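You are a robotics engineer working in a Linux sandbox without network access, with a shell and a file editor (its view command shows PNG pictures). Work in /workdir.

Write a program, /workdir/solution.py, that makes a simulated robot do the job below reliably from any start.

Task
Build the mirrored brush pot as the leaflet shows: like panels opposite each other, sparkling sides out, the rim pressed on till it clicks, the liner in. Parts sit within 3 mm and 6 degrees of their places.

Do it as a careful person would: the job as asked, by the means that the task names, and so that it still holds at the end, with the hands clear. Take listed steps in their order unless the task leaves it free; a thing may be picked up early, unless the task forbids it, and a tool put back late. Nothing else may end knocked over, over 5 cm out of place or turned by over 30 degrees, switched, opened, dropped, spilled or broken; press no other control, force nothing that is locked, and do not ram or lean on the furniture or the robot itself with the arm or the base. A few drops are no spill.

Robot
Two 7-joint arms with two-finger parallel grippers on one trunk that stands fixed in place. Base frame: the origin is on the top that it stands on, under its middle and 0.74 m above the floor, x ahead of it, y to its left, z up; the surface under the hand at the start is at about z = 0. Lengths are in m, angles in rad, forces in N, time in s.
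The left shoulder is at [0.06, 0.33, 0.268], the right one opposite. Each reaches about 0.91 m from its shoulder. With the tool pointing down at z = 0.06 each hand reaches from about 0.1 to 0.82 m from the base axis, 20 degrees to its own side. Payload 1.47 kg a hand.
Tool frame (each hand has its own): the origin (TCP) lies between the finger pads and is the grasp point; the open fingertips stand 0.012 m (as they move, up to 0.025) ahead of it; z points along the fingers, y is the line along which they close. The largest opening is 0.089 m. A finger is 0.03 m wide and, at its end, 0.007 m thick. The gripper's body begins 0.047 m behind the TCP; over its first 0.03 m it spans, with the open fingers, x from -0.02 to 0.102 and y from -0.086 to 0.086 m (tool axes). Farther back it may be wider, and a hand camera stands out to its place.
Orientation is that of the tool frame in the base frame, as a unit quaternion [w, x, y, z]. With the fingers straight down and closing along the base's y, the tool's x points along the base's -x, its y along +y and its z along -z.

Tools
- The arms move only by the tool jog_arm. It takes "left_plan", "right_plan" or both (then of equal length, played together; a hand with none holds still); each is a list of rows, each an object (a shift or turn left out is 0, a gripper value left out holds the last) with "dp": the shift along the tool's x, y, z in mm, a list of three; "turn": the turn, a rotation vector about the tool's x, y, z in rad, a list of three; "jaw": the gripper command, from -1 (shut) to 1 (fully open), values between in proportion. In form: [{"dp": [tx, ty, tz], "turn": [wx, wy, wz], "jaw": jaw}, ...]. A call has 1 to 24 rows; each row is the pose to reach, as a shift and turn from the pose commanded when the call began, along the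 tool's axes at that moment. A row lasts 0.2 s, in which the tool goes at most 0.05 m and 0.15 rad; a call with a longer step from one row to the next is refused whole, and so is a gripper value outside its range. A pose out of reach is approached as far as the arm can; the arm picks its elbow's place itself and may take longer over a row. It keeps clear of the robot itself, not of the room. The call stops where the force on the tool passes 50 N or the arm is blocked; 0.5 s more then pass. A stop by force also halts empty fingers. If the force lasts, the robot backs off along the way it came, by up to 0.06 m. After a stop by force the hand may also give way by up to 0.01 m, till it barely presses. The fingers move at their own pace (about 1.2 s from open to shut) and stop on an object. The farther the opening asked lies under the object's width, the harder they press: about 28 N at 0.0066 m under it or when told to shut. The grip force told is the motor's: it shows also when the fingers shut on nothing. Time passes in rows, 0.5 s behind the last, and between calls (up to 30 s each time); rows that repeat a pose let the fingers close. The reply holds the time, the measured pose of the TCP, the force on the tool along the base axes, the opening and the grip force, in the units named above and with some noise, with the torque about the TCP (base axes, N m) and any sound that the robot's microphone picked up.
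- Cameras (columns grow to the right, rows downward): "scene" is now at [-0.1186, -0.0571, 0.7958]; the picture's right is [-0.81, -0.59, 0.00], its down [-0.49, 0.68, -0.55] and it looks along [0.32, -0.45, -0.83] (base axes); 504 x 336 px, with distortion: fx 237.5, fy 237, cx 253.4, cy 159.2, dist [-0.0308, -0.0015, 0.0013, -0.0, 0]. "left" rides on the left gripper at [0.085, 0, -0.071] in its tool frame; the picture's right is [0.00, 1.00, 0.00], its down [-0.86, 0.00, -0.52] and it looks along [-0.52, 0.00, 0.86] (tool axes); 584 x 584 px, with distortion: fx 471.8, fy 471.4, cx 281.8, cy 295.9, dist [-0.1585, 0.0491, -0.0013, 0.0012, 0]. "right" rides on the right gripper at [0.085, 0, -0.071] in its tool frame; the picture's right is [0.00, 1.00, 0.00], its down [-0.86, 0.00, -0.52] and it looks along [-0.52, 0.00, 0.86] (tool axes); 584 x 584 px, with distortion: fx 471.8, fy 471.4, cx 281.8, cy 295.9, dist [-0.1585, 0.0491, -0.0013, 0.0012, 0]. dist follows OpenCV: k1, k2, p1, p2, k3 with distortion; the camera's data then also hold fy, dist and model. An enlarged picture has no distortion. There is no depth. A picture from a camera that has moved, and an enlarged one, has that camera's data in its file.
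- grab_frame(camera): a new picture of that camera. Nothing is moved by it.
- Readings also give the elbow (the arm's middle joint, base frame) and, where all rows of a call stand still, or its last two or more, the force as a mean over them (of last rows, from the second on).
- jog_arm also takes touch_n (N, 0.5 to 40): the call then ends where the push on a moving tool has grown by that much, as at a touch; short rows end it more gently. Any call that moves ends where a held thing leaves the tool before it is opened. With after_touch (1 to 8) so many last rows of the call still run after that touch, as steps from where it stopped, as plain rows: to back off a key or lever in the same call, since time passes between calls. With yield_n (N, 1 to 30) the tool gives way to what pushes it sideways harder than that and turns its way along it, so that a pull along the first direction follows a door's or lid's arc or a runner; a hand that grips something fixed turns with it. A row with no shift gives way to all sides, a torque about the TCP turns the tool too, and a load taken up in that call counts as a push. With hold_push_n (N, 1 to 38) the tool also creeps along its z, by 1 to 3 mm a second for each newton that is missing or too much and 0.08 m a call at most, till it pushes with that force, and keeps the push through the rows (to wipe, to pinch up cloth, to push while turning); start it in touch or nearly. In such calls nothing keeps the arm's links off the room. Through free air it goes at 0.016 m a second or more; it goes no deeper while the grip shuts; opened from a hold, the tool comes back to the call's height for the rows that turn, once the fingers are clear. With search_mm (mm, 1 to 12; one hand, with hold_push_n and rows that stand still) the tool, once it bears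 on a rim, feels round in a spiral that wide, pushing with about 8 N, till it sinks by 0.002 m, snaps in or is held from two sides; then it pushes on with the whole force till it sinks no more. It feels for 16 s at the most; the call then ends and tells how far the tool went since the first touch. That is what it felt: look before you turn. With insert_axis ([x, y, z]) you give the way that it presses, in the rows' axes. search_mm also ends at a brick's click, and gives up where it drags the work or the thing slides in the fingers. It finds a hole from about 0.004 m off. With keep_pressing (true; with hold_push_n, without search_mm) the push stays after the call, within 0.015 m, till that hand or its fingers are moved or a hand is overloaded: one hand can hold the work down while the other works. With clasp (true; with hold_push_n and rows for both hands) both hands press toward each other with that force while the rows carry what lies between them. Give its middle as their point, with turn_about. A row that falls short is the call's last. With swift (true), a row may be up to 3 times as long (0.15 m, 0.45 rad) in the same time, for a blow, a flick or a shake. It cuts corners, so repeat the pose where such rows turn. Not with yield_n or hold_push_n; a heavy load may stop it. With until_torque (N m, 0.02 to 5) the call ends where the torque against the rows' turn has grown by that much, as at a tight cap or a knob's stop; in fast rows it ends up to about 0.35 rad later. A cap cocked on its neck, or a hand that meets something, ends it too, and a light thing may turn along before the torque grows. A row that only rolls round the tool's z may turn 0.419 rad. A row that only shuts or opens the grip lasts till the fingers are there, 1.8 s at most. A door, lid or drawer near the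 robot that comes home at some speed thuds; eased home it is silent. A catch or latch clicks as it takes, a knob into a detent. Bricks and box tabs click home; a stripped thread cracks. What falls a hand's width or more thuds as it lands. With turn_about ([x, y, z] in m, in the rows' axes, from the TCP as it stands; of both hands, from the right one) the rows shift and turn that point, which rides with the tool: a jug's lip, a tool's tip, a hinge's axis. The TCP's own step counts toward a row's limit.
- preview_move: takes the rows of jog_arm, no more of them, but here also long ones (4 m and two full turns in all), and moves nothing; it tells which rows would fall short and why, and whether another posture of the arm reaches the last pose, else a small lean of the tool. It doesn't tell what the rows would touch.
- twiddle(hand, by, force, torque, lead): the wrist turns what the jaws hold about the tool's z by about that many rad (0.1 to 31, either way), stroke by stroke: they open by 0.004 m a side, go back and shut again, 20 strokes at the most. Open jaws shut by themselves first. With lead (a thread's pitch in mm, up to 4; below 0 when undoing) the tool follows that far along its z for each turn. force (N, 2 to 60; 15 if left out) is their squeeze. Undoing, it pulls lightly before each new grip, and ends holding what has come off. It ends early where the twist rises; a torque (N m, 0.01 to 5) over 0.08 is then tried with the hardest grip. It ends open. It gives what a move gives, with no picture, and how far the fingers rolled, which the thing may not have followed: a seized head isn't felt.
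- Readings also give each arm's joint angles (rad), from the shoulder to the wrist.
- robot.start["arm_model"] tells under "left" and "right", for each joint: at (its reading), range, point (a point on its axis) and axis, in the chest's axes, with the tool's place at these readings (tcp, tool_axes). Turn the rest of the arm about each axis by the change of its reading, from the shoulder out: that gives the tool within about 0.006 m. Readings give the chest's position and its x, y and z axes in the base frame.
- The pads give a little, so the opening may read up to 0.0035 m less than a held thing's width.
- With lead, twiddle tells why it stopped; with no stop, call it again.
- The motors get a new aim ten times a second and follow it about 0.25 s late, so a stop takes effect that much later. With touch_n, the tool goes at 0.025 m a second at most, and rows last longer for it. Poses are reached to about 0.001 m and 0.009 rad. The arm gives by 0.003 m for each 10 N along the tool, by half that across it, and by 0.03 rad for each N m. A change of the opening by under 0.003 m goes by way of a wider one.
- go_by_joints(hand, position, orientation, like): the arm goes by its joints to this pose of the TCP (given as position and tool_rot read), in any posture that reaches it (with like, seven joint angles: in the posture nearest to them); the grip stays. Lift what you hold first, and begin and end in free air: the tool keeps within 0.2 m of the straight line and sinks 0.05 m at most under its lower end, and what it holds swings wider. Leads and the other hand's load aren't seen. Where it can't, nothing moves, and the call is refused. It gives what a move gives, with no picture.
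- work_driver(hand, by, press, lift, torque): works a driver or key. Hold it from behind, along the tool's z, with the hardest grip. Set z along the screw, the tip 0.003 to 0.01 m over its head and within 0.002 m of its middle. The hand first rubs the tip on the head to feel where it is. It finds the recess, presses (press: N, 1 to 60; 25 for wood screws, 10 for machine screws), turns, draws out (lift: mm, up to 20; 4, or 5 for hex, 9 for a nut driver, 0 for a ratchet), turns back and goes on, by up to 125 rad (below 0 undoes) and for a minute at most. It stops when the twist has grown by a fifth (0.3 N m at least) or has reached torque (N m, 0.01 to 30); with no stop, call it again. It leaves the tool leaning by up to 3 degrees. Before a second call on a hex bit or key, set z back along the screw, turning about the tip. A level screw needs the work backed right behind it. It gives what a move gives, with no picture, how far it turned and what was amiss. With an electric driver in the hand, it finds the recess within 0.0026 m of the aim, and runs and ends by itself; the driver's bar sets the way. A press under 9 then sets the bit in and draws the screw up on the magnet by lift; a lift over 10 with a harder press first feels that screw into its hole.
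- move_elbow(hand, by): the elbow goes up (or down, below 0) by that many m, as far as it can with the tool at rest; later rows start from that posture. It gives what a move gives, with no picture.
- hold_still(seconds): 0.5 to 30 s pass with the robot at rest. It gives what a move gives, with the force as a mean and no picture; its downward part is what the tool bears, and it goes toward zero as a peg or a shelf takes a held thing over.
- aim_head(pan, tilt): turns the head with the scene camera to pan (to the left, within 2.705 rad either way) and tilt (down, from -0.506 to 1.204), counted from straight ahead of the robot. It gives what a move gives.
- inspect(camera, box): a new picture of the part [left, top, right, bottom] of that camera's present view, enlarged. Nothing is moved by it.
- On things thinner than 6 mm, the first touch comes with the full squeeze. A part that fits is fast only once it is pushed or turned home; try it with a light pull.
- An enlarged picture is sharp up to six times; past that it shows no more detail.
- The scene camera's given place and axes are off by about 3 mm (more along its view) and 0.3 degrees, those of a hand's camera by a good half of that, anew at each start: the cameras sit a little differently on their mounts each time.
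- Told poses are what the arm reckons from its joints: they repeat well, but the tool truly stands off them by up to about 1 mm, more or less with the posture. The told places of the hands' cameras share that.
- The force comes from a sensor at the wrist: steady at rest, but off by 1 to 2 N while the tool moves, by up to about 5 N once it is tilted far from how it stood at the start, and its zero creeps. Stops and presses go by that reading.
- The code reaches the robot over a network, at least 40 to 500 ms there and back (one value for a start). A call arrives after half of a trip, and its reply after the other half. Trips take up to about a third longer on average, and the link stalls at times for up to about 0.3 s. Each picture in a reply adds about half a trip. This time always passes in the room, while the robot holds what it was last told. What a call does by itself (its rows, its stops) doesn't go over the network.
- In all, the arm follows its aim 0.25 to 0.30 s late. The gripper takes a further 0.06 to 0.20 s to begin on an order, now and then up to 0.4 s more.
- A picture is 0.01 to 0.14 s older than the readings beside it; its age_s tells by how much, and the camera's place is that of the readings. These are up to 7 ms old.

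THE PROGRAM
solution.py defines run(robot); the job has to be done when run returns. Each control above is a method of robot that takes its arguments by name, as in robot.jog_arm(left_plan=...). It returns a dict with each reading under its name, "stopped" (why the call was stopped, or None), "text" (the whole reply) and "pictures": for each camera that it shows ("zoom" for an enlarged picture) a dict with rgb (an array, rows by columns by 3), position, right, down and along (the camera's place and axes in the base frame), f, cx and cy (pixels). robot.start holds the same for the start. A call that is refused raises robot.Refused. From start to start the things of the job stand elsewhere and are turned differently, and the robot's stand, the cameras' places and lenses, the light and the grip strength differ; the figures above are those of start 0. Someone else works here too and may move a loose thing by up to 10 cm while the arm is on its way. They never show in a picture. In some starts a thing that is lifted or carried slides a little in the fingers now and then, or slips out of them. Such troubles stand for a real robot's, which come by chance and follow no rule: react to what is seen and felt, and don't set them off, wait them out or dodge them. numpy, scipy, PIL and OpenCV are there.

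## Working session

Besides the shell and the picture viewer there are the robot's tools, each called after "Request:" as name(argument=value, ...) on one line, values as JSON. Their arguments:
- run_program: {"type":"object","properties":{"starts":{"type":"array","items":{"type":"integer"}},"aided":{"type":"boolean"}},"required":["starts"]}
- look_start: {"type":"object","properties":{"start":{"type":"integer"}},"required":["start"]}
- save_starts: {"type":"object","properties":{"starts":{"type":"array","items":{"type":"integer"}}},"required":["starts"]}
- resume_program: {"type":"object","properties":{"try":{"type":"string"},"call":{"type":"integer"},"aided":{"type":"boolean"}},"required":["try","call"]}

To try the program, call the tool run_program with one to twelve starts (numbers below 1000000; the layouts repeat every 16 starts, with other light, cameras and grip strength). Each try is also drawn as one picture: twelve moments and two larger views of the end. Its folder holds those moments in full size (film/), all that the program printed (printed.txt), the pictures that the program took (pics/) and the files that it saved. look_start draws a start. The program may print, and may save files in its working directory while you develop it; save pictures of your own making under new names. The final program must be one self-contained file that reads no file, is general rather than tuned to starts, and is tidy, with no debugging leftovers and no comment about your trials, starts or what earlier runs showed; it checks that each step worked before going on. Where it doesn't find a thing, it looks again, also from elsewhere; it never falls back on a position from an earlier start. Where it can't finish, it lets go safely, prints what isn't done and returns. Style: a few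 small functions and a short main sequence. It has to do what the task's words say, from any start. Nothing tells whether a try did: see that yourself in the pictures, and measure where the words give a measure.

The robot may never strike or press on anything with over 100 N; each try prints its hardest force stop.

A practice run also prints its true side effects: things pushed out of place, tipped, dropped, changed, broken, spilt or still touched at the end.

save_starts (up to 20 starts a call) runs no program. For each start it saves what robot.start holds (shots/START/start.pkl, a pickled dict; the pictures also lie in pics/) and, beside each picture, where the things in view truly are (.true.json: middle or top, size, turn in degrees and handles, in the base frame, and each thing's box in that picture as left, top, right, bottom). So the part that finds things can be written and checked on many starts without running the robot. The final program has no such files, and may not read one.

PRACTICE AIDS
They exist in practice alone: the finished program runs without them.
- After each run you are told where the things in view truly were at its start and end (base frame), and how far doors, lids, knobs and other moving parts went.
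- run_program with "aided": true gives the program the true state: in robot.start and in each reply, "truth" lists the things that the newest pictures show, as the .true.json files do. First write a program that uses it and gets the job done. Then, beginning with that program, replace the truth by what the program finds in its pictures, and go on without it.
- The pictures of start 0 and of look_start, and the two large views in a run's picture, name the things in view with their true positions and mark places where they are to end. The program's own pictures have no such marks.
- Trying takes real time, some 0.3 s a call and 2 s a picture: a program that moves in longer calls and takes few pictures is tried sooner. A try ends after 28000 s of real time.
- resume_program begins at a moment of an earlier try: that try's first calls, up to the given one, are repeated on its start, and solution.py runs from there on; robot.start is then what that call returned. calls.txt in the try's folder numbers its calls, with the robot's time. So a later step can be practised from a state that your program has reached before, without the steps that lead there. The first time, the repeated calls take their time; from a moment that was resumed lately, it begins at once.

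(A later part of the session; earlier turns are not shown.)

```bash
cd /workdir; cat src/a_geom.py src/b_vision.py
```

```text
"""Builds the mirrored brush pot with the right arm, guided by its hand camera, touch and sound.

Poses are 4x4 matrices in the base frame. A thing's frame lies in the middle of the face it stands on.
"""
import re
from collections import namedtuple
from contextlib import suppress
from copy import copy
from functools import cache
from itertools import product

import cv2
import numpy as np
from scipy.optimize import linear_sum_assignment
from scipy.spatial import ConvexHull, cKDTree
from scipy.spatial.transform import Rotation

MM = 0.001
QUARTER = np.pi / 2


class Trouble(Exception):
    """A step did not work out."""


class NoWay(Trouble):
    """The robot has refused a move."""


class Lost(Exception):
    """There is no way to go on."""


# ---------------------------------------------------------------- poses

def pose(x=0., y=0., z=0., yaw=0., pitch=0., roll=0.):
    T = np.eye(4)
    T[:3, :3] = Rotation.from_euler('ZYX', [yaw, pitch, roll]).as_matrix()
    T[:3, 3] = x, y, z
    return T


def from_vector(v):
    """The pose of a shift and a rotation vector."""
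    T = np.eye(4)
    T[:3, :3] = Rotation.from_rotvec(v[3:]).as_matrix()
    T[:3, 3] = v[:3]
    return T


def to_vector(T):
    return np.r_[T[:3, 3], Rotation.from_matrix(T[:3, :3]).as_rotvec()]


def inv(T):
    return np.linalg.inv(T)


def apply(T, points):
    return np.asarray(points) @ T[:3, :3].T + T[:3, 3]


def drawn_back(tool, by):
    return tool @ pose(z=-by)


def turned(T, count):
    return [pose(yaw=2 * np.pi * k / count) @ T for k in range(count)]


def settled(T):
    """The pose set flat on the table, if it nearly is."""
    return pose(*T[:2, 3], 0, yaw_of(T)) if T[2, 3] < 6 * MM and T[2, 2] > 0.998 else T


def raised(T, by):
    return pose(z=by) @ T


def yaw_of(T):
    return np.arctan2(T[1, 0], T[0, 0])


def wrap(angle):
    return (angle + np.pi) % (2 * np.pi) - np.pi


def norm(v):
    return np.linalg.norm(v, axis=-1)


def thinned(points, step):
    return points[np.unique(np.round(points / step), axis=0, return_index=True)[1]]


# ---------------------------------------------------------------- shapes (sizes in mm)

def rectangle(wide, deep, x=0, y=0):
    return np.array([(-1, -1), (1, -1), (1, 1), (-1, 1)]) * (wide / 2, deep / 2) + (x, y)


def circle(radius):
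    angles = np.arange(48) * np.pi / 24
    return radius * np.c_[np.cos(angles), np.sin(angles)]


def loop(outline, z):
    corners = [(x, y, z) for x, y in outline]
    return list(zip(corners, corners[1:] + corners[:1]))


def prism(outline, low, high):
    return loop(outline, low) + loop(outline, high) + [((x, y, low), (x, y, high)) for x, y in outline]


def sample(edges, least):
    """Points along edges, with the edges' directions."""
    points, ways = [], []
    for a, b in np.array(edges, float):
        count = max(least, round(norm(b - a) / 2))
        points += [a + (b - a) * (k + 0.5) / count for k in range(count)]
        ways += [(b - a) / norm(b - a)] * count
    return np.array(points) * MM, np.array(ways)


class Shape:
    """The edges that a camera can see of a thing, and the convex solids that it is made of."""

    def __init__(self, name, edges, solids, period=QUARTER, least=4):
        self.name, self.period = name, period
        self.points, self.ways = sample(edges, least)
        corners = [np.reshape(solid, (-1, 3)) * MM for solid in solids]
        self.solids = [np.unique(ConvexHull(c).equations.round(6), axis=0) for c in corners]
        self.top = self.points[:, 2].max()
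        self.middle = np.array([0, 0, self.points[:, 2].min() + self.top]) / 2

    def hides(self, eye, points):
        """Which points (in the thing's frame) lie behind it, seen from the eye."""
        hidden = np.zeros(len(points), bool)
        for planes in self.solids:
            height = planes[:, :3] @ eye + planes[:, 3] + 0.05 * MM
            slope = (points - eye) @ planes[:, :3].T + 1e-12
            at = -height / slope
            hidden |= np.where(slope < 0, at, 0).max(1).clip(0) < np.where(slope > 0, at, 1).min(1).clip(None, 1)
        return hidden

    def distance(self, points):
        """About how far each point lies outside the thing."""
        return np.min([(points @ planes[:, :3].T + planes[:, 3]).max(-1) for planes in self.solids], 0)


def placed(T, things):
    return [(shape, T @ inner) for shape, inner in things]


def joined(things):
    """One shape made of (shape, pose) pairs."""
    whole = copy(things[0][0])
    whole.points = np.vstack([apply(T, shape.points) for shape, T in things])
    whole.ways = np.vstack([shape.ways @ T[:3, :3].T for shape, T in things])
    whole.solids = [planes @ inv(T) for shape, T in things for planes in shape.solids]
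    whole.top = whole.points[:, 2].max()
    return whole


SIGNS = [(-1, -1), (1, -1), (1, 1), (-1, 1)]
POST_SECTION = [(-8, -8), (8, -8), (8, -2.5), (4, -2.5), (4, 2.5), (8, 2.5),
                (8, 8), (2.5, 8), (2.5, 4), (-2.5, 4), (-2.5, 8), (-8, 8)]
POST_CORE = rectangle(12, 12, -2, -2)
POST_LIPS = [rectangle(4, 5.5, 6, -5.25), rectangle(5.5, 4, -5.25, 6), rectangle(5.5, 5.5, 5.25, 5.25)]
TENON = prism(rectangle(8, 8), -8.5, 118.5) + loop(rectangle(5.6, 5.6), -11) + loop(rectangle(5.6, 5.6), 121)
PANEL_EDGES = prism(rectangle(62, 4), 4, 104) + loop(rectangle(58, 2.4), 0) + loop(rectangle(58, 2.4), 108)


def block(name, wide, deep, high, holes=()):
    body = prism(rectangle(wide, deep), 0, high)
    return Shape(name, body + [edge for hole in holes for edge in loop(hole, high)], [body],
                 period=QUARTER if wide == deep else np.pi)


FOOT = block('foot', 116, 116, 24, [rectangle(8.8, 8.8, 36 * i, 36 * j) for i, j in SIGNS])
POST_BLOCK = block('post block', 104, 104, 24)
PANEL_BLOCK = block('panel block', 178, 90, 34)
POST = Shape('post',
             [((x, y, 2), (x, y, 108)) for x, y in POST_SECTION] + loop(POST_CORE, 0) + loop(POST_CORE, 110) + TENON,
             [TENON, prism(POST_CORE, 0, 110)] + [prism(lip, 2, 108) for lip in POST_LIPS])
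GROOVE = Shape('groove', [((8, y, 25), (8, y, 105)) for y in (-2.5, 2.5)], [prism(rectangle(16, 16), 0, 110)])
SKIRTING = Shape('skirting', [((0, 0, 0), (300, 0, 0))], [prism(rectangle(300, 2, 150, -2), 0, 100)])
PANEL = Shape('panel', PANEL_EDGES, [PANEL_EDGES], least=8)
RIM = Shape('rim', prism(rectangle(94, 94), 0, 13) + prism(rectangle(56.7, 56.7), 0, 13),
            [prism(bar, 0, 13) for side in (-37.7, 37.7)
             for bar in (rectangle(94, 18.6, 0, side), rectangle(18.6, 94, side, 0))])
GEMS = MM * np.array([(x, y, 14) for i, j in SIGNS for x, y in rectangle(4, 4, 36 * i, 36 * j)])
LINER_MOUTH = Shape('mouth', loop(circle(25.45), 136), [prism(circle(26.95), 0, 136)], least=2)
LINER = Shape('liner', loop(circle(26.95), 0) + loop(circle(26.95), 136) + loop(circle(25.45), 136),
              [prism(circle(26.95), 0, 136)], period=0.01, least=2)
FINGER_SOLIDS = [prism(rectangle(31, 9, 0, 4.3), -42, 0.5), prism(rectangle(20, 16, 0, 8), -45, -6),
                 loop(rectangle(30, 16, 0, 16), -28) + loop(rectangle(36, 60, 0, 30), -75)]
FINGER = Shape('finger', FINGER_SOLIDS[0], FINGER_SOLIDS)
PALM_SOLIDS = [prism(rectangle(127, 50, 43.5), -100, -47), prism(rectangle(90, 130), -150, -75),
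               prism(rectangle(90, 90), -290, -150)]  # camera, gripper body and wrist
PALM = Shape('palm', PALM_SOLIDS[0] + PALM_SOLIDS[1], PALM_SOLIDS)


def fingertip(opening):
    """How far the fingertips stand ahead of the TCP."""
    return np.interp(opening, [0, 0.03, 0.055, 0.07, 0.089], [0.025, 0.0245, 0.022, 0.0185, 0.012])


def fingers(tool, opening):
    return [(FINGER, tool @ pose(yaw=side) @ pose(0, opening / 2, fingertip(opening))) for side in (0, np.pi)]


def coarse(shape):
    """The shape with fewer points, for quick tests."""
    shape = copy(shape)
    shape.points = thinned(shape.points, 4 * MM)
    return shape


@cache
def hand(opening):
    return coarse(joined([(PALM, pose())] + fingers(pose(), opening)))


def clearance(tool, opening, shape):
    """The gap between the hand and a shape, in whose frame the tool's pose is given."""
    return min(hand(opening).distance(apply(inv(tool), shape.points)).min(),
               shape.distance(apply(tool, hand(opening).points)).min())


# ---------------------------------------------------------------- pictures

COLOURS = {  # bounds on log(red / green) and log(green / blue), with the table as grey
    'stone': ((-0.12, -0.2), (0.03, -0.03)), 'wood': ((0.12, 0.1), (0.32, 0.36)),
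    'gold': ((-0.1, 0.37), (0.6, 3)), 'teal': ((-3, -0.3), (-0.3, 0.2))}


def colour_ratios(rgb):
    return -np.diff(np.log(cv2.GaussianBlur(rgb.astype(np.float32), (0, 0), 1.5) + 8), axis=2)


def has_colour(ratios, colour):
    low, high = COLOURS[colour]
    return ((ratios > low) & (ratios < high)).all(-1)


def edge_field(rgb, blur=1.):
    """Per pixel a vector: its length tells how surely an edge is there, its angle is twice that of its normal."""
    smooth = cv2.GaussianBlur(np.log(rgb.astype(np.float32) + 40), (0, 0), blur)
    gx, gy = (cv2.Sobel(smooth, -1, *order, scale=1 / 8) for order in ((1, 0), (0, 1)))
    energy = (gx * gx + gy * gy).sum(2, keepdims=True)
    noise = max(np.median(energy[energy > 0]), np.float32(5e-6))
    return np.stack([(gx * gx - gy * gy).sum(2), 2 * (gx * gy).sum(2)], -1) / (energy + 8 * noise)


def doubled(normals):
    x, y = normals.T
    return np.c_[x * x - y * y, 2 * x * y]


def lookup(image, pixels):
    return cv2.remap(image, np.ascontiguousarray(pixels, np.float32), None, cv2.INTER_LINEAR)


def told_camera(data):
    T = np.eye(4)
    T[:3] = np.stack([data[key] for key in ('right', 'down', 'along', 'position')], 1)
    return from_vector(to_vector(T))


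def project(lens, camera, points):
    x, y, depth = np.moveaxis(apply(inv(camera), points), -1, 0)
    x, y = (np.clip(c / np.maximum(depth, MM), -1.5, 1.5) for c in (x, y))
    k1, k2, p1, p2, k3 = lens.get('dist', np.zeros(5))
    r2 = x * x + y * y
    k = 1 + r2 * (k1 + r2 * (k2 + r2 * k3))
    x, y = x * k + 2 * p1 * x * y + p2 * (r2 + 2 * x * x), y * k + 2 * p2 * x * y + p1 * (r2 + 2 * y * y)
    return np.stack([lens['f'] * x + lens['cx'], lens.get('fy', lens['f']) * y + lens['cy']], -1)


class Picture:
    """A picture with its camera's pose and the (shape, pose) pairs that may stand in its view."""

    def __init__(self, data, camera, in_view=()):
        self.data, self.rgb, self.camera, self.in_view = data, data['rgb'], camera, list(in_view)
        self.field = edge_field(self.rgb)
        self.smooth = cv2.GaussianBlur(self.rgb.astype(np.float32), (0, 0), 1.)

    def behind(self, things):
        """The same picture, with more things that may stand in its view."""
        picture = copy(self)
        picture.in_view = self.in_view + things
        return picture

    def project(self, points):
        return project(self.data, self.camera, points)

    def covers(self, pixels):
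        return ((pixels > 4) & (pixels < np.array(self.rgb.shape[1::-1]) - 5)).all(-1)

    def sees(self, points, things):
        seen = self.covers(self.project(points))
        for shape, T in things:
            seen[seen] = ~shape.hides(apply(inv(T), self.camera[:3, 3]), apply(inv(T), points[seen]))
        return seen

    def outline(self, shape, T):
        """A thing's visible edge points: their pixels, their normals, and how they move as the thing is moved."""
        seen = self.sees(apply(T, shape.points), [(shape, T)] + self.in_view)
        points = shape.points[seen]
        pixels = self.project(apply(T, points))
        way = self.project(apply(T, points + 0.1 * MM * shape.ways[seen])) - pixels
        motion = [self.project(apply(T @ from_vector(nudge), points)) - pixels for nudge in 1e-5 * np.eye(6)]
        return pixels, way[:, ::-1] * (1, -1) / (norm(way)[:, None] + 1e-12), np.stack(motion, -1) / 1e-5

    def nearest_edges(self, pixels, normals, reach):
        """How far along each normal the strongest edge lies, in pixels, and how well it runs the right way."""
        steps = np.arange(-reach - 1, reach + 1.1, 0.5)
        profile = lookup(self.smooth, pixels[:, None] + steps[:, None] * normals[:, None])
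        slope = norm(profile[:, 2:] - profile[:, :-2])
        peak = slope[:, 1:-1].argmax(1)
        a, b, c = (slope[np.arange(len(peak)), peak + k] for k in range(3))
        offset = steps[peak + 2] + np.clip(0.25 * (c - a) / np.maximum(2 * b - a - c, 1e-6), -0.5, 0.5)
        agreement = (lookup(self.field, (pixels + offset[:, None] * normals)[None])[0] * doubled(normals)).sum(1)
        return offset, agreement.clip(0) * (b >= np.maximum(a, c))


class Pictures(Picture):
    """Several pictures that count as one."""

    def __init__(self, pictures):
        self.pictures = pictures
        self.field, self.smooth = np.vstack([p.field for p in pictures]), np.vstack([p.smooth for p in pictures])

    def outline(self, shape, T):
        pixels, normals, motion = zip(*[picture.outline(shape, T) for picture in self.pictures])
        tops = np.cumsum([0] + [len(picture.rgb) for picture in self.pictures])
        return np.vstack([p + (0, top) for p, top in zip(pixels, tops)]), np.vstack(normals), np.vstack(motion)


def candidates(shape, colour, pictures):
    """Likely poses of a thing that stands on the table, best first, by the outline and colour of its top."""
    step = 2.5 * MM
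    x, y = np.meshgrid(np.arange(-0.16, 0.64, step), np.arange(-1.06, 0.26, step))
    evidence, views = 0, 0
    for picture in pictures:
        plane = np.stack([x, y, np.full_like(x, shape.top)], -1)
        seen = picture.sees(plane.reshape(-1, 3), picture.in_view).reshape(*x.shape, 1)
        ratios, pixels = colour_ratios(picture.rgb), picture.project(plane)
        tinted = has_colour(lookup(ratios - np.median(ratios, (0, 1)), pixels), colour)
        evidence += np.dstack([edge_field(lookup(picture.smooth, pixels), 0.6), tinted]) * seen
        views += seen
    evidence = (evidence / np.maximum(views, 1.2)).astype(np.float32)
    half = int(norm(shape.points[:, :2]).max() / step) + 2
    yaws = np.arange(0, shape.period, np.radians(3))
    scores = [cv2.matchTemplate(evidence, stencil(shape, yaw, half, step), cv2.TM_CCORR) for yaw in yaws]
    best, turn, found = np.max(scores, 0), np.argmax(scores, 0), []
    for _ in range(5):
        _, score, _, (i, j) = cv2.minMaxLoc(best)
        found.append((score, pose(x[0, i + half], y[j + half, 0], 0, yaws[turn[j, i]])))
        cv2.circle(best, (i, j), 16, -1, -1)
    return found


def stencil(shape, yaw, half, step):
    """What a thing's top looks like in plan: two layers for its edges and one for its area."""
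    layers = np.zeros((2 * half + 1, 2 * half + 1, 3), np.float32)
    on_top = shape.points[:, 2] > shape.top - 0.01 * MM
    cells = np.round(apply(pose(yaw=yaw), shape.points[on_top])[:, :2] / step).astype(int) + half
    layers[cells[:, 1], cells[:, 0], :2] = -doubled(apply(pose(yaw=yaw), shape.ways[on_top])[:, :2])
    layers /= len(np.unique(cells, axis=0))
    below = np.array([(i, j, -1) for j, i in product(range(-half, half + 1), repeat=2)]) * step
    area = shape.hides(np.array([0, 0, 99.]), apply(pose(yaw=-yaw), below)).reshape(layers.shape[:2])
    layers[..., 2] = 0.6 * area / area.sum()
    return layers


def search(shape, T, picture, span):
    """The pose within span (shifts and turns in the thing's frame) whose edges agree best with the picture."""
    axes = np.diag(span)[span > 0]
    for _ in range(8):
        pixels, normals, motion = (a[::len(a) // 400 + 1] for a in picture.outline(shape, T))
        if len(pixels) < 10 or not len(axes):
            break
        share, travel, mix = np.linalg.svd(np.einsum('ni,nik->nk', normals, motion) @ axes.T, full_matrices=False)
        axes, travel, step = mix @ axes, 0.6 * travel * np.abs(share).max(0), 0.7
        while np.prod(2 * np.round(travel / step) + 1) > 12000:
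            step *= 1.15
        counts = np.round(travel / step).astype(int)
        moves = np.array(list(product(*[np.arange(-n, n + 1) / max(n, 1) for n in counts]))) @ axes
        places = pixels + np.einsum('nik,mk->mni', motion, moves, optimize=True)
        field = cv2.GaussianBlur(picture.field, (0, 0), step / 2)
        T = T @ from_vector(moves[np.argmax(lookup(field, places).reshape(len(moves), -1) @ doubled(normals).ravel())])
        axes = axes * np.minimum(3 / np.maximum(counts, 1), 0.8)[:, None]
        if step < 1:
            break
    return T


def stand_alone(pixels, normals):
    """Which edge points have no second edge so near that the two blur into one."""
    gaps = pixels[:, None] - pixels
    across = np.abs(np.einsum('mni,mi->mn', gaps, normals))
    return ~((norm(gaps) < 6) & (across > 0.6) & (across < 3.5) & (np.abs(normals @ normals.T) > 0.95)).any(1)


def fit(shape, guess, picture, span, slack):
    """A thing's pose and how well its edges are seen there (0 to 1).

    It is searched for within span of the guess; in the ways not searched it may stray by about slack.
    """
    T, spread, score = search(shape, guess, picture, span), np.maximum(span, slack), 0.
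    for reach in (3, 2, 1.5, 1.5, 1):
        pixels, normals, motion = (a[::len(a) // 900 + 1] for a in picture.outline(shape, T))
        if len(pixels) < 10:
            return T, 0.
        offset, agreement = picture.nearest_edges(pixels, normals, reach)
        trust = np.where(stand_alone(pixels, normals), TRUST, TRUST / 10) / len(pixels)
        weight = trust * agreement ** 2 / (1 + (3 * offset / reach) ** 2)
        J = np.einsum('ni,nik->nk', normals, motion)
        change = np.linalg.solve(J.T * weight @ J + np.diag(spread ** -2.),
                                 J.T * weight @ offset - to_vector(inv(guess) @ T) / spread ** 2)
        T, score = T @ from_vector(change), agreement.mean()
    return T, score


def leeway(x=0., y=0., z=0., roll=0., pitch=0., yaw=0.):
    """Shifts in mm and turns in degrees as a vector."""
    return np.r_[np.array([x, y, z]) * MM, np.radians([roll, pitch, yaw])]


TRUST = 30
HELD = leeway(1, 1, 1, 0.3, 0.2, 0.5)
LEVEL = leeway(0.3, 0.3, 0.7, 0.15, 0.15, 0.3)
ROUGH = leeway(3, 3, 3, 4, 4, 10)


def best_fit(shape, guesses, picture, span, slack):
    return max((fit(shape, guess, picture, span, slack) for guess in guesses), key=lambda result: result[1])


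# ---------------------------------------------------------------- things that lie anyhow

def triangulate(pictures, details, edges, window):
    """The points in space that the first picture's edge pixels stand for, by where the details of all agree."""
    first, heights, (rows, columns) = pictures[0], np.arange(-0.006, 0.19, 0.0012), np.nonzero(edges)
    details, size = [np.uint8(128 + 127 * np.tanh(detail)) for detail in details], edges.shape[::-1]

    def rays(pixels):
        slopes = (pixels - (first.data['cx'], first.data['cy'])) / first.data['f']
        ways = np.c_[slopes, np.ones(len(pixels))] @ first.camera[:3, :3].T
        return first.camera[:3, 3] + (heights - first.camera[2, 3])[:, None, None] * ways / ways[:, 2:]

    def mismatch(detail):
        return cv2.blur(cv2.absdiff(detail, details[0]), (window, window))[rows, columns].sum(1)

    corners = np.float32((rectangle(0.6, 0.6) + 0.5) * size)
    costs = [[mismatch(cv2.warpPerspective(detail, cv2.findHomography(picture.project(plane), corners)[0], size))
              for picture, detail in zip(pictures[1:], details[1:])] for plane in rays(corners)]
    cost = (np.float32(costs) / mismatch(np.full_like(details[0], 128)).clip(1)).clip(0, 1).mean(1)
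    best = cost.argmin(0)
    rival = np.where(np.abs(heights[:, None] - heights[best]) > 0.008, cost, 1).min(0)
    sure = cost.min(0) < np.minimum(0.6, rival - 0.1)
    return rays(np.c_[columns, rows][sure])[best[sure], np.arange(sure.sum())]


def edge_cloud(pictures):
    """The edges that several pictures show, as points in space: matched by their shading, and by their run."""
    lights = [np.log(picture.smooth + 40) - np.log(39) for picture in pictures]
    edges = [cv2.Canny(np.uint8(120 * light), 12, 24) > 0 for light in lights]
    shading = [8 * (light - cv2.GaussianBlur(light, (0, 0), 2.5)) for light in lights]
    runs = [3 * cv2.GaussianBlur(picture.field * mask[..., None], (0, 0), 1.) for picture, mask in zip(pictures, edges)]
    return np.vstack([triangulate(pictures, shading, edges[0], 5), triangulate(pictures, runs, edges[0], 7)])


def without_leaflet(cloud):
    """The cloud without its one large sloping plane, if it has any."""
    a, b, c = cloud[np.random.default_rng(0).integers(len(cloud), size=(3, 500))]
    normals = np.cross(b - a, c - a)
    normals /= norm(normals)[:, None] + 1e-12
    on_plane = (np.abs(cloud @ normals.T - (a * normals).sum(1)) < 7 * MM) & (abs(abs(normals[:, 2]) - 0.55) < 0.3)
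    leaflet = on_plane[:, on_plane.sum(0).argmax()]
    return cloud[~leaflet] if leaflet.sum() > 400 and norm(cloud[leaflet].std(0)) > 0.055 else cloud


def snuggle(shape, T, cloud):
    """Draws a shape from a rough pose onto a cloud of edge points. Gives the pose and how well it fits there."""
    own = cKDTree(shape.points)
    for reach in np.geomspace(0.03, 0.003, 14):
        near = apply(inv(T), cloud.data[cloud.query_ball_point(apply(T, shape.middle), 0.085)])
        (gaps, theirs), (offs, mine) = cloud.query(apply(T, shape.points)), own.query(near)
        a, b = np.vstack([shape.points, shape.points[mine]]), np.vstack([apply(inv(T), cloud.data[theirs]), near])
        weight = np.hstack([(1 + (d / reach) ** 2) ** -2 / (len(d) + 1) for d in (gaps, offs)])
        here, there = np.average(a, 0, weight), np.average(b, 0, weight)
        turn = Rotation.align_vectors(b - there + (a - here) / 100, a - here, weight)[0].as_rotvec()
        T = T @ from_vector(np.r_[here + 1.5 * (there - here), 1.5 * turn]) @ pose(*-here)
    beside = abs(shape.distance(near) - 8 * MM) < 4 * MM
    return T, min((gaps < 3 * MM).sum(), (offs < 3 * MM).sum()) - beside.sum()


def likely_poses(shape, cloud):
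    """The poses in which a shape fits a cloud of edge points best, at three different places."""
    cloud = without_leaflet(cloud) if len(cloud) > 400 else cloud
    if len(cloud) < 20:
        return []
    shape, tree, found = coarse(shape), cKDTree(cloud), []
    middles = thinned(np.array([cloud[near].mean(0) for near in tree.query_ball_point(cloud, 0.07)]), 0.03)
    starts = np.c_[np.resize(middles, (700, 3)), Rotation.random(700, random_state=0).as_rotvec()]
    tries = [snuggle(shape, from_vector(start) @ pose(*-shape.middle), tree) for start in starts]
    for T, score in sorted(tries, key=lambda result: -result[1]):
        if score > 10 and all(norm(apply(T - other, shape.middle)) > 0.02 for other in found):
            found.append(T)
    return found[:3]
```

```bash
cd /workdir; cat src/c_arm.py src/d_bench.py
```

```text
# ---------------------------------------------------------------- the arm

FLIP = pose(roll=np.pi)
WIDE_OPEN, SHUT = 0.089, 0.0015
TRAVEL_HEIGHT = 0.32
HIGH_TRAVEL = 0.47  # clears what the other hand holds
HAND = MM * np.array([(0, 0, -247, 65), (0, 0, -150, 45), (70, 0, -80, 40), (0, -20, -60, 45), (0, 20, -60, 45),
                      (0, -18, 12, 16), (0, 18, 12, 16)])  # wrist, body, camera, knuckles and fingers as balls
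COLUMN_RADIUS, MAST_RADIUS = 0.065, 0.045
SHOULDER_HEIGHT, UPPER_ARM, FOREARM, WRIST_OFFSET = 0.268, 0.298, 0.351, 0.076


def angle_between(a, b, opposite):
    """The angle between two sides of a triangle."""
    return np.arccos((a * a + b * b - opposite * opposite) / (2 * a * b))


def downward(x=0., y=0., z=0., heading=0., lean=0.):
    """A pose of the tool with the fingers down, the camera toward heading and the wrist leaning that way."""
    return pose(x, y, z, heading, lean) @ FLIP


def twist_of(tool, bearing):
    """How far the hand is turned about its axis from having the camera toward the bearing."""
    *_, sine, cosine = Rotation.from_matrix((tool @ FLIP)[:3, :3]).as_quat()
    return wrap(2 * np.arctan2(sine, cosine) - bearing)


class Arm:
    def __init__(self, robot, hand):
        self.robot, self.hand = robot, hand
        self.base = pose(0.06, 0.33 if hand == 'left' else -0.33)
        self.other, self.sounds, self.wall = None, [], -1.  # wall: the y at which the room ends
        self.failed = []  # grasps that did not work
        self.load = []  # what it holds, as (shape, pose in the tool's frame)
        self.read(robot.start)
        self.aim = self.lost_at = self.tool
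        self.lens = robot.grab_frame(camera=hand)['pictures'][hand]
        self.mount, self.mount_error = inv(self.tool) @ told_camera(self.lens), np.eye(4)

    def read(self, reply):
        self.tool = pose(*reply[self.hand + '_position'])
        self.tool[:3, :3] = Rotation.from_quat(np.roll(reply[self.hand + '_tool_rot'], -1)).as_matrix()
        self.opening = reply[self.hand + '_opening']
        self.sounds += re.findall(r'\w+', str(reply.get('heard', '')))

    def command(self, aim, control, **arguments):
        """Makes a move and keeps track of the commanded pose and the load. Tells whether nothing was touched."""
        try:
            reply = control(**arguments)
        except self.robot.Refused as refusal:
            raise NoWay(refusal) from None
        self.read(reply)
        error, stopped = to_vector(inv(aim) @ self.tool), reply['stopped'] or ''
        lost = stopped or norm(error[:3]) > 2 * MM or norm(error[3:]) > 0.015
        self.aim = self.tool if lost else aim @ from_vector(0.3 * error)
        if self.load and ('left the tool' in stopped or self.opening < SHUT):
            self.load, self.lost_at, self.other.lost_at = [], self.tool, self.tool
            raise Trouble('it slipped out of the fingers')
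        if stopped and 'as much as was asked' not in stopped:
            raise Trouble(stopped)
        return not stopped

    def polar(self, T):
        """Bearing and radius of a pose from the arm's column."""
        x, y = (T - self.base)[:2, 3]
        return np.arctan2(y, x), np.hypot(x, y)

    def from_polar(self, bearing, radius, height, twist=0., lean=0.):
        return self.base @ pose(yaw=bearing) @ downward(radius, 0, height, twist, lean)

    def ease(self, T):
        """How well a tool pose suits the arm: the room to spare in m, less for a leaning, twisted or far hand."""
        balls, tilt = apply(T, HAND[:, :3]), np.arccos(min(-T[2, 2], 1))
        radii, shoulder = norm(balls[:, :2] - self.base[:2, 3]), apply(inv(T) @ self.base, (0, 0, SHOULDER_HEIGHT))
        fold = np.hypot(norm(shoulder[:2]) - WRIST_OFFSET, shoulder[2] - HAND[0, 2]) - 0.104
        room = np.min([radii - COLUMN_RADIUS, norm(balls[:, :2]) - MAST_RADIUS, balls[:, 1] - self.wall - 0.02], 0)
        spare = min(0.03, 1.5 * fold, *(room - HAND[:, 3]))
        failures = sum(norm(T[:3, 3] - F[:3, 3]) < 0.012 and np.allclose(T, F, atol=0.22) for F in self.failed)
        return (spare + 3 * min(spare - 0.005, 0) - 0.02 * tilt - 0.2 * max(tilt - 0.8, 0) - 0.02 * failures
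                - 0.15 * max(abs(twist_of(T, self.polar(T)[0])) - 2.6, 0) ** 2 - 0.05 * max(radii.max() - 0.35, 0))

    def roomy(self, T, least_radius=0.):
        """The pose shifted out from the column, and so far off the wall that the hand can turn there."""
        bearing, radius = self.polar(T)
        T = pose(*apply(pose(yaw=bearing), (max(least_radius - radius, 0), 0, 0))) @ T
        return pose(y=max(self.wall + 0.13 - min(T[1, 3], apply(T, HAND[0, :3])[1] + 0.03), 0)) @ T

    def jog(self, path, opening=None, **options):
        """Leads the tool through the poses. Tells whether it got there without a touch."""
        jaw = {} if opening is None or self.load else {'jaw': 2 * opening / WIDE_OPEN - 1}
        for first in range(0, len(path), 24):
            steps = [to_vector(inv(self.aim) @ T) for T in path[first:first + 24]]
            rows = [dict(dp=list(step[:3] / MM), turn=list(step[3:]), **jaw) for step in steps]
            options[self.hand + '_plan'] = rows
            if not self.command(self.aim @ from_vector(steps[-1]), self.robot.jog_arm, **options):
                return False
        return True

    def move(self, T, stride=0.04, **options):
        """Goes straight to a pose."""
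        whole = to_vector(inv(self.aim) @ T)
        count = min(24, int(max(norm(whole[:3]) / stride, norm(whole[3:]) / 0.12)) + 1)
        return self.jog([self.aim @ from_vector(whole * (k + 1) / count) for k in range(count)], **options)

    def posture(self, T):
        """Rough joint angles for a tool pose, with the elbow high over the table."""
        x, y, z = apply(inv(self.base) @ T, HAND[0, :3])
        bearing, pointing = np.arctan2(y, x), np.arcsin(T[:2, 2] @ (x, y) / np.hypot(x, y) * 0.999)
        out, up = np.hypot(x, y) - WRIST_OFFSET * np.cos(pointing), z - WRIST_OFFSET * np.sin(pointing) - SHOULDER_HEIGHT
        reach = np.clip(np.hypot(out, up), 0.06, 0.64)
        shoulder = np.arctan2(out, up) - angle_between(UPPER_ARM, reach, FOREARM) - 0.177
        elbow = np.pi - angle_between(UPPER_ARM, FOREARM, reach) + 0.4
        side = 1 if self.hand == 'right' else -1
        return [side * bearing, shoulder, 0., elbow, 0., np.pi - shoulder - elbow - pointing, -side * twist_of(T, bearing)]

    def swing(self, T):
        """Goes to a pose by the joints, which keeps the elbow from sinking toward the table."""
        rotation = np.roll(Rotation.from_matrix(T[:3, :3]).as_quat(), 1)
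        self.command(T, self.robot.go_by_joints,
                     hand=self.hand, position=list(T[:3, 3]), orientation=list(rotation), like=self.posture(T))

    def cross(self, start, end, least_radius):
        for go, T in ((self.move, start), (self.move, self.roomy(start, least_radius)),
                      (self.swing, self.roomy(end, least_radius)), (self.move, end)):
            if not np.allclose(T, self.aim, atol=0.015):
                go(T)

    def travel(self, T, opening=None, height=TRAVEL_HEIGHT):
        """Goes to a pose over the top of everything, round the arm's column."""
        if norm(T[:2, 3] - self.aim[:2, 3]) > 0.015 or norm(to_vector(inv(self.aim) @ T)[3:]) > 0.2:
            height = HIGH_TRAVEL if self.other.load else height
            ends = [raised(end, max(height - end[2, 3], 0)) for end in (self.aim, T)]
            try:
                self.cross(*ends, 0.)
            except NoWay:
                self.cross(*ends, 0.28)
        if opening and abs(opening - self.opening) > 2 * MM:
            self.grip(opening)
        self.move(T)

    def grip(self, opening):
        self.jog([self.aim], opening)

    def close_on(self, grasp, width, play=2.5 * MM):
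        """Feels its way to a grasp along the fingers, and shuts them on something of that width."""
        self.failed.append(grasp)
        self.move(drawn_back(grasp, norm(grasp[:3, 3] - self.aim[:3, 3]) - 0.015))
        self.move(grasp, touch_n=5)
        if norm(self.tool[:3, 3] - grasp[:3, 3]) > 1.2 * play:
            raise Trouble('the fingers met something on their way')
        self.grip(0)
        if abs(self.opening - width) > play or self.opening < SHUT:
            raise Trouble('the fingers missed the part')
        self.failed.pop()

    def let_go(self, retreat=0.07):
        self.load = []
        self.grip(min(self.opening + 0.015, WIDE_OPEN))
        self.move(drawn_back(self.aim, retreat), 0.015)

    def looking_down(self, distance):
        """The tool poses in which the camera looks straight down at the origin."""
        return turned(downward(z=distance), 12) @ inv(self.mount)

    def look(self, points=None):
        """A picture from the hand camera, enlarged to the points if there are any."""
        if points is None:
            data = self.robot.grab_frame(camera=self.hand)['pictures'][self.hand]
        else:
            pixels, size = project(self.lens, self.tool @ self.mount, points), np.array(self.lens['rgb'].shape[1::-1])
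            half = min(np.ptp(pixels, axis=0).max() / 2 + 24, size.min() / 2)
            middle = np.clip((pixels.min(0) + pixels.max(0)) / 2, half, size - half)
            box = [int(v) for v in np.r_[middle - half, middle + half]]
            data = self.robot.inspect(camera=self.hand, box=box)['pictures']['zoom']
        return Picture(data, told_camera(data) @ self.mount_error, fingers(self.tool, self.opening))


# ---------------------------------------------------------------- the parts

def grips(count, *places):
    """Tool poses in a part's frame, upright and leaning, in count turns about the part."""
    return [raised(grip, 0.009 * lean) for place in places for lean in (0, 0.18, 0.35)
            for grip in turned(downward(*place, lean=lean), count)]


# stand: what it waits in; spots: its places on the foot; depth: how far it goes in; width: where it is gripped
Kind = namedtuple('Kind', 'name shape stand spots depth grips width')
SIDES = turned(pose(0, -0.036, 0.024), 4)
POSTS = Kind('post', POST, POST_BLOCK, turned(pose(-0.036, -0.036, 0.024), 4), 0.011, grips(4, (0, 0, 0.106)), 0.016)
MIRRORS = Kind('mirror panel', PANEL, PANEL_BLOCK, SIDES[0::2], 0.121, grips(2, (0, 0, 0.1)), 0.004)
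GLITTERS = MIRRORS._replace(name='glitter panel', spots=SIDES[1::2])
RIMS = Kind('rim', RIM, RIM, turned(pose(z=0.134), 4), 0.011, grips(4, (0, -0.0375, 0.027), (0, 0.0375, 0.027)), 0.019)
LINERS = Kind('liner', LINER, LINER, turned(pose(z=0.024), 4), 0.124, grips(12, (0, 0, 0.136)), 0.054)
UNSORTED = {POST_BLOCK: [(copy(POSTS), pose(0.029 * i, 0.029 * j, 0.024)) for i, j in SIGNS],
            PANEL_BLOCK: [(copy(MIRRORS), pose(0.047 * i, 0.026 * j, 0.01)) for i, j in SIGNS],
            POST: [(copy(POSTS), pose())], PANEL: [(copy(MIRRORS), pose())]}  # a lone part is its own stand
STANDS = {FOOT: 'stone', PANEL_BLOCK: 'wood', POST_BLOCK: 'wood', RIM: 'gold', LINER: 'teal'}
SEEN = 0.4


def shows(picture, shape, T, reach=3):
    """How clearly the edges of a shape show at about that pose."""
    pixels, normals, _ = picture.outline(shape, T)
    return picture.nearest_edges(pixels, normals, reach)[1].mean() if len(pixels) > 40 else 0.


def wall_in(picture):
    """The y at which the table meets the wall on the right."""
    return next((y for y in np.arange(-0.7, -0.97, -0.004) if shows(picture, SKIRTING, pose(y=y)) > 0.5), -0.97)


def sparkle(picture, panel):
    """How speckled the upper half of a panel looks, and its colour."""
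    x, z = np.meshgrid(np.arange(-24, 24, 0.5), np.arange(55, 95, 0.5))
    patch = lookup(picture.rgb, picture.project(apply(panel, np.stack([x, 0 * x, z], -1) * MM)))
    light = np.log(patch.mean(2) + 8)
    grain = cv2.GaussianBlur(light, (0, 0), 1.2) - cv2.GaussianBlur(light, (0, 0), 4)
    return np.median(np.abs(grain)), np.median(colour_ratios(patch), (0, 1))


def post_at(place, views):
    """The post that stands at a place, if any, with its grooves toward x and y."""
    ways = [place @ turn for turn in turned(pose(), 4)]
    faces = np.array([max(shows(picture, GROOVE, stand @ way) for picture, stand in views) for way in ways])
    pairs = faces + np.roll(faces, -1)
    _log('grooves', faces * 100)
    return [(POSTS, ways[pairs.argmax()])] if pairs.max() > 0.7 else []


def panel_at(place, views, grey):
    """The panel that stands at a place, if any, with its dull side toward y."""
    grains, tints = zip(*[sparkle(picture, stand @ place) for picture, stand in views])
    front = np.argmax(grains)
    kind = GLITTERS if has_colour(tints[front] - grey, 'gold') else MIRRORS
    _log('sparkle', np.array(grains) * 1000, (tints[front] - grey) * 100)
    return [(kind, place @ pose(yaw=np.pi * front))] if max(grains) > max(0.015, 1.5 * min(grains)) else []


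# ---------------------------------------------------------------- finding things

class Bench:
    """Where the things stand, and which parts are in the blocks and on the foot."""

    def __init__(self, robot):
        self.arm, self.helper = Arm(robot, 'right'), Arm(robot, 'left')
        self.arm.other, self.helper.other = self.helper, self.arm
        self.where, self.last_seen, self.strays = {}, {}, set()
        self.grey, self.clutter = None, np.empty((0, 3))  # the table's colour, and points of unknown things
        self.parts = {FOOT: [], RIM: [(RIMS, pose())], LINER: [(LINERS, pose())], **UNSORTED}

    def contents(self, stand):
        return [(kind.shape, T) for kind, T in self.parts[stand] if kind.shape is not stand]

    def whole(self, stand):
        return joined([(stand, pose())] + self.contents(stand))

    def things(self, without=None):
        stands = [(self.whole(stand), T) for stand, T in self.where.items() if stand is not without]
        return stands + [(hand(round(self.helper.opening, 3)), self.helper.tool)]

    def obstacles(self, without=None):
        shape = joined(self.things(without))
        shape.points = np.vstack([shape.points, self.clutter])
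        return shape

    def stock(self, stand, kind):
        return [T for other, T in self.parts[stand] if other is kind and stand in self.where]

    def forget(self, stand):
        self.where.pop(stand, None)
        self.parts[stand] = UNSORTED.get(stand, self.parts[stand])

    def take_out(self, stand, place):
        if self.contents(stand):
            self.parts[stand] = [(kind, T) for kind, T in self.parts[stand] if T is not place]
        else:
            self.forget(stand)
            self.strays.discard(stand)

    def view(self, frames, distance):
        """Brings the camera to look at a frame's origin down its z: the first frame that suits the arm."""
        tools = [max(T @ self.arm.looking_down(distance), key=self.arm.ease) for T in frames]
        self.arm.travel(self.arm.roomy(max(tools, key=lambda T: min(self.arm.ease(T), 0.015))), WIDE_OPEN)

    def view_aslant(self, point, heading):
        frames = [pose(*point, heading + aside, slant) for slant in (0.5, 0.35) for aside in (0, 0.3, -0.3)]
        self.view(frames, 0.35 - point[2] / 4)

    def look_round(self, point, distance, slant, span):
        """Five pictures of what lies within span of a point: from above, and from a little to each side."""
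        arm, pictures = self.arm, []
        frames = [pose(*point, 0, *tilt) for tilt in ((0, 0), (slant, 0), (0, slant), (-slant, 0), (0, -slant))]
        for T in max((frames @ T for T in arm.looking_down(distance)), key=lambda tools: min(map(arm.ease, tools))):
            arm.travel(arm.roomy(T), WIDE_OPEN, 0 if pictures else TRAVEL_HEIGHT)
            pictures.append(arm.look(point + span * np.c_[circle(1), np.zeros(48)]).behind(self.things()))
        return pictures

    def locate(self, stand, tilt=0):
        """Measures a thing anew from where the hand is, and gives the picture. It may have tilted by some degrees."""
        guess, slack = self.where[stand], LEVEL + leeway(roll=tilt, pitch=tilt)
        span = leeway(12, 12, 5, yaw=7) if stand in STANDS else leeway(6, 6, 6)
        picture = self.arm.look(apply(guess, self.whole(stand).points))
        view = picture.behind(self.things(without=stand) + placed(self.arm.tool, self.arm.load))
        T, score = fit(stand, guess, view.behind(placed(guess, self.contents(stand))), span, slack)
        if stand is FOOT:
            with_parts = fit(self.whole(FOOT), guess, view, span, slack)
            T, score = with_parts if with_parts[1] > min(score - 0.2, 0.55) else (T, score)
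        expected = stand not in STANDS or stand is FOOT and self.parts[FOOT] and norm((T - guess)[:3, 3]) < 3 * MM
        if score < (SEEN / 2 if expected else SEEN):
            self.forget(stand)
            raise Trouble('the %s is not where it was' % stand.name)
        self.where[stand] = self.last_seen[stand] = T
        return picture

    def confirm(self, stand, guess):
        """Has a close look at where a thing seems to stand."""
        self.view([raised(guess, stand.top)], 0.42 - stand.top)
        self.where[stand] = guess
        with suppress(Trouble):
            picture = self.locate(stand)
            if stand is FOOT:
                turns = self.where[FOOT] @ turned(pose(), 4)
                self.where[FOOT] = best_fit(self.whole(FOOT), turns, picture, leeway(2, 2, 2), LEVEL)[0]

    def sweep(self, radius, height, shift):
        """Pictures from round the arm's column."""
        arm, pictures = self.arm, []
        for bearing in np.radians([-80, -35, 10, 55]):
            arm.travel(arm.roomy(arm.from_polar(bearing + shift, radius, height, 0, -0.45)), WIDE_OPEN)
            pictures.append(arm.look())
        if self.grey is None:
            arm.wall, self.grey = wall_in(pictures[0]), np.median([colour_ratios(p.rgb) for p in pictures], (0, 1, 2))
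        return pictures

    def survey(self, wanted):
        """Looks for the wanted things where they were last, then all over the table, from other places again."""
        def missing():
            return [stand for stand in wanted if stand not in self.where]

        for stand in missing():
            if stand in self.last_seen:
                self.confirm(stand, self.last_seen[stand])
        for place in (0.3, 0.42, 0), (0.36, 0.48, -0.35), (0.25, 0.42, 0.35):
            pictures = self.sweep(*place) if missing() else []
            for stand in missing():
                least = 0.4 if stand is FOOT and self.parts[FOOT] else 0.6  # its walls hide much of the foot
                for score, guess in candidates(stand, STANDS[stand], pictures):
                    free = all(norm((guess - T)[:3, 3]) > 0.07 for T in (self.arm.base, *self.where.values()))
                    if score > least and free and stand not in self.where:
                        self.confirm(stand, guess)

    def find(self, stand):
        self.survey([stand])
        if stand not in self.where:
            raise (Lost if stand is FOOT else Trouble)('the %s was not found' % stand.name)
        return self.where[stand]

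    def calibrate(self):
        """Finds how the camera truly sits on the hand, from three views of the foot."""
        arm, turns, places = self.arm, [], []
        bearing, radius = arm.polar(self.find(FOOT))
        for twist in 1.7, 0, -1.7:
            arm.travel(arm.from_polar(bearing, max(radius, 0.17), 0.22, twist), height=0.22)
            turns.append(np.c_[-self.locate(FOOT).camera[:3, :3], np.eye(3)[:, :2]])
            places.append(self.where[FOOT][:3, 3])
        arm.mount_error = pose(*np.linalg.lstsq(np.vstack(turns), np.hstack(places), rcond=None)[0][:3])

    def take_stock(self, stand):
        """Looks from two opposite sides which posts or panels a stand holds, and which way they face."""
        self.parts[stand], views, posts = UNSORTED[stand], [], stand in (POST, POST_BLOCK)
        heading, bearing = yaw_of(self.where[stand]) - QUARTER, self.arm.polar(self.where[stand])[0]
        if posts:
            heading = min(heading + np.array([-0.5, 0.5]) * QUARTER, key=lambda angle: abs(np.cos(angle - bearing)))
        for side in heading, heading + np.pi:
            self.view_aslant(apply(self.where[stand], (0, 0, 0.075)), side)
            views.append((self.locate(stand, 0 if stand in STANDS else 3), self.where[stand]))
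        self.parts[stand] = [part for _, place in UNSORTED[stand]
                             for part in (post_at(place, views) if posts else panel_at(place, views, self.grey))]

    def ease(self, stand, grasps):
        """How well each of the tool poses in a thing's frame suits the arm and keeps clear of the other things."""
        others = cKDTree(self.obstacles(without=stand).points)
        tools = [self.where[stand] @ grasp for grasp in grasps]
        gaps = [(others.query(apply(T, HAND[:, :3]))[0] - HAND[:, 3]).min() for T in tools]
        return [self.arm.ease(T) + min(gap - 0.015, 0) for T, gap in zip(tools, gaps)]
```

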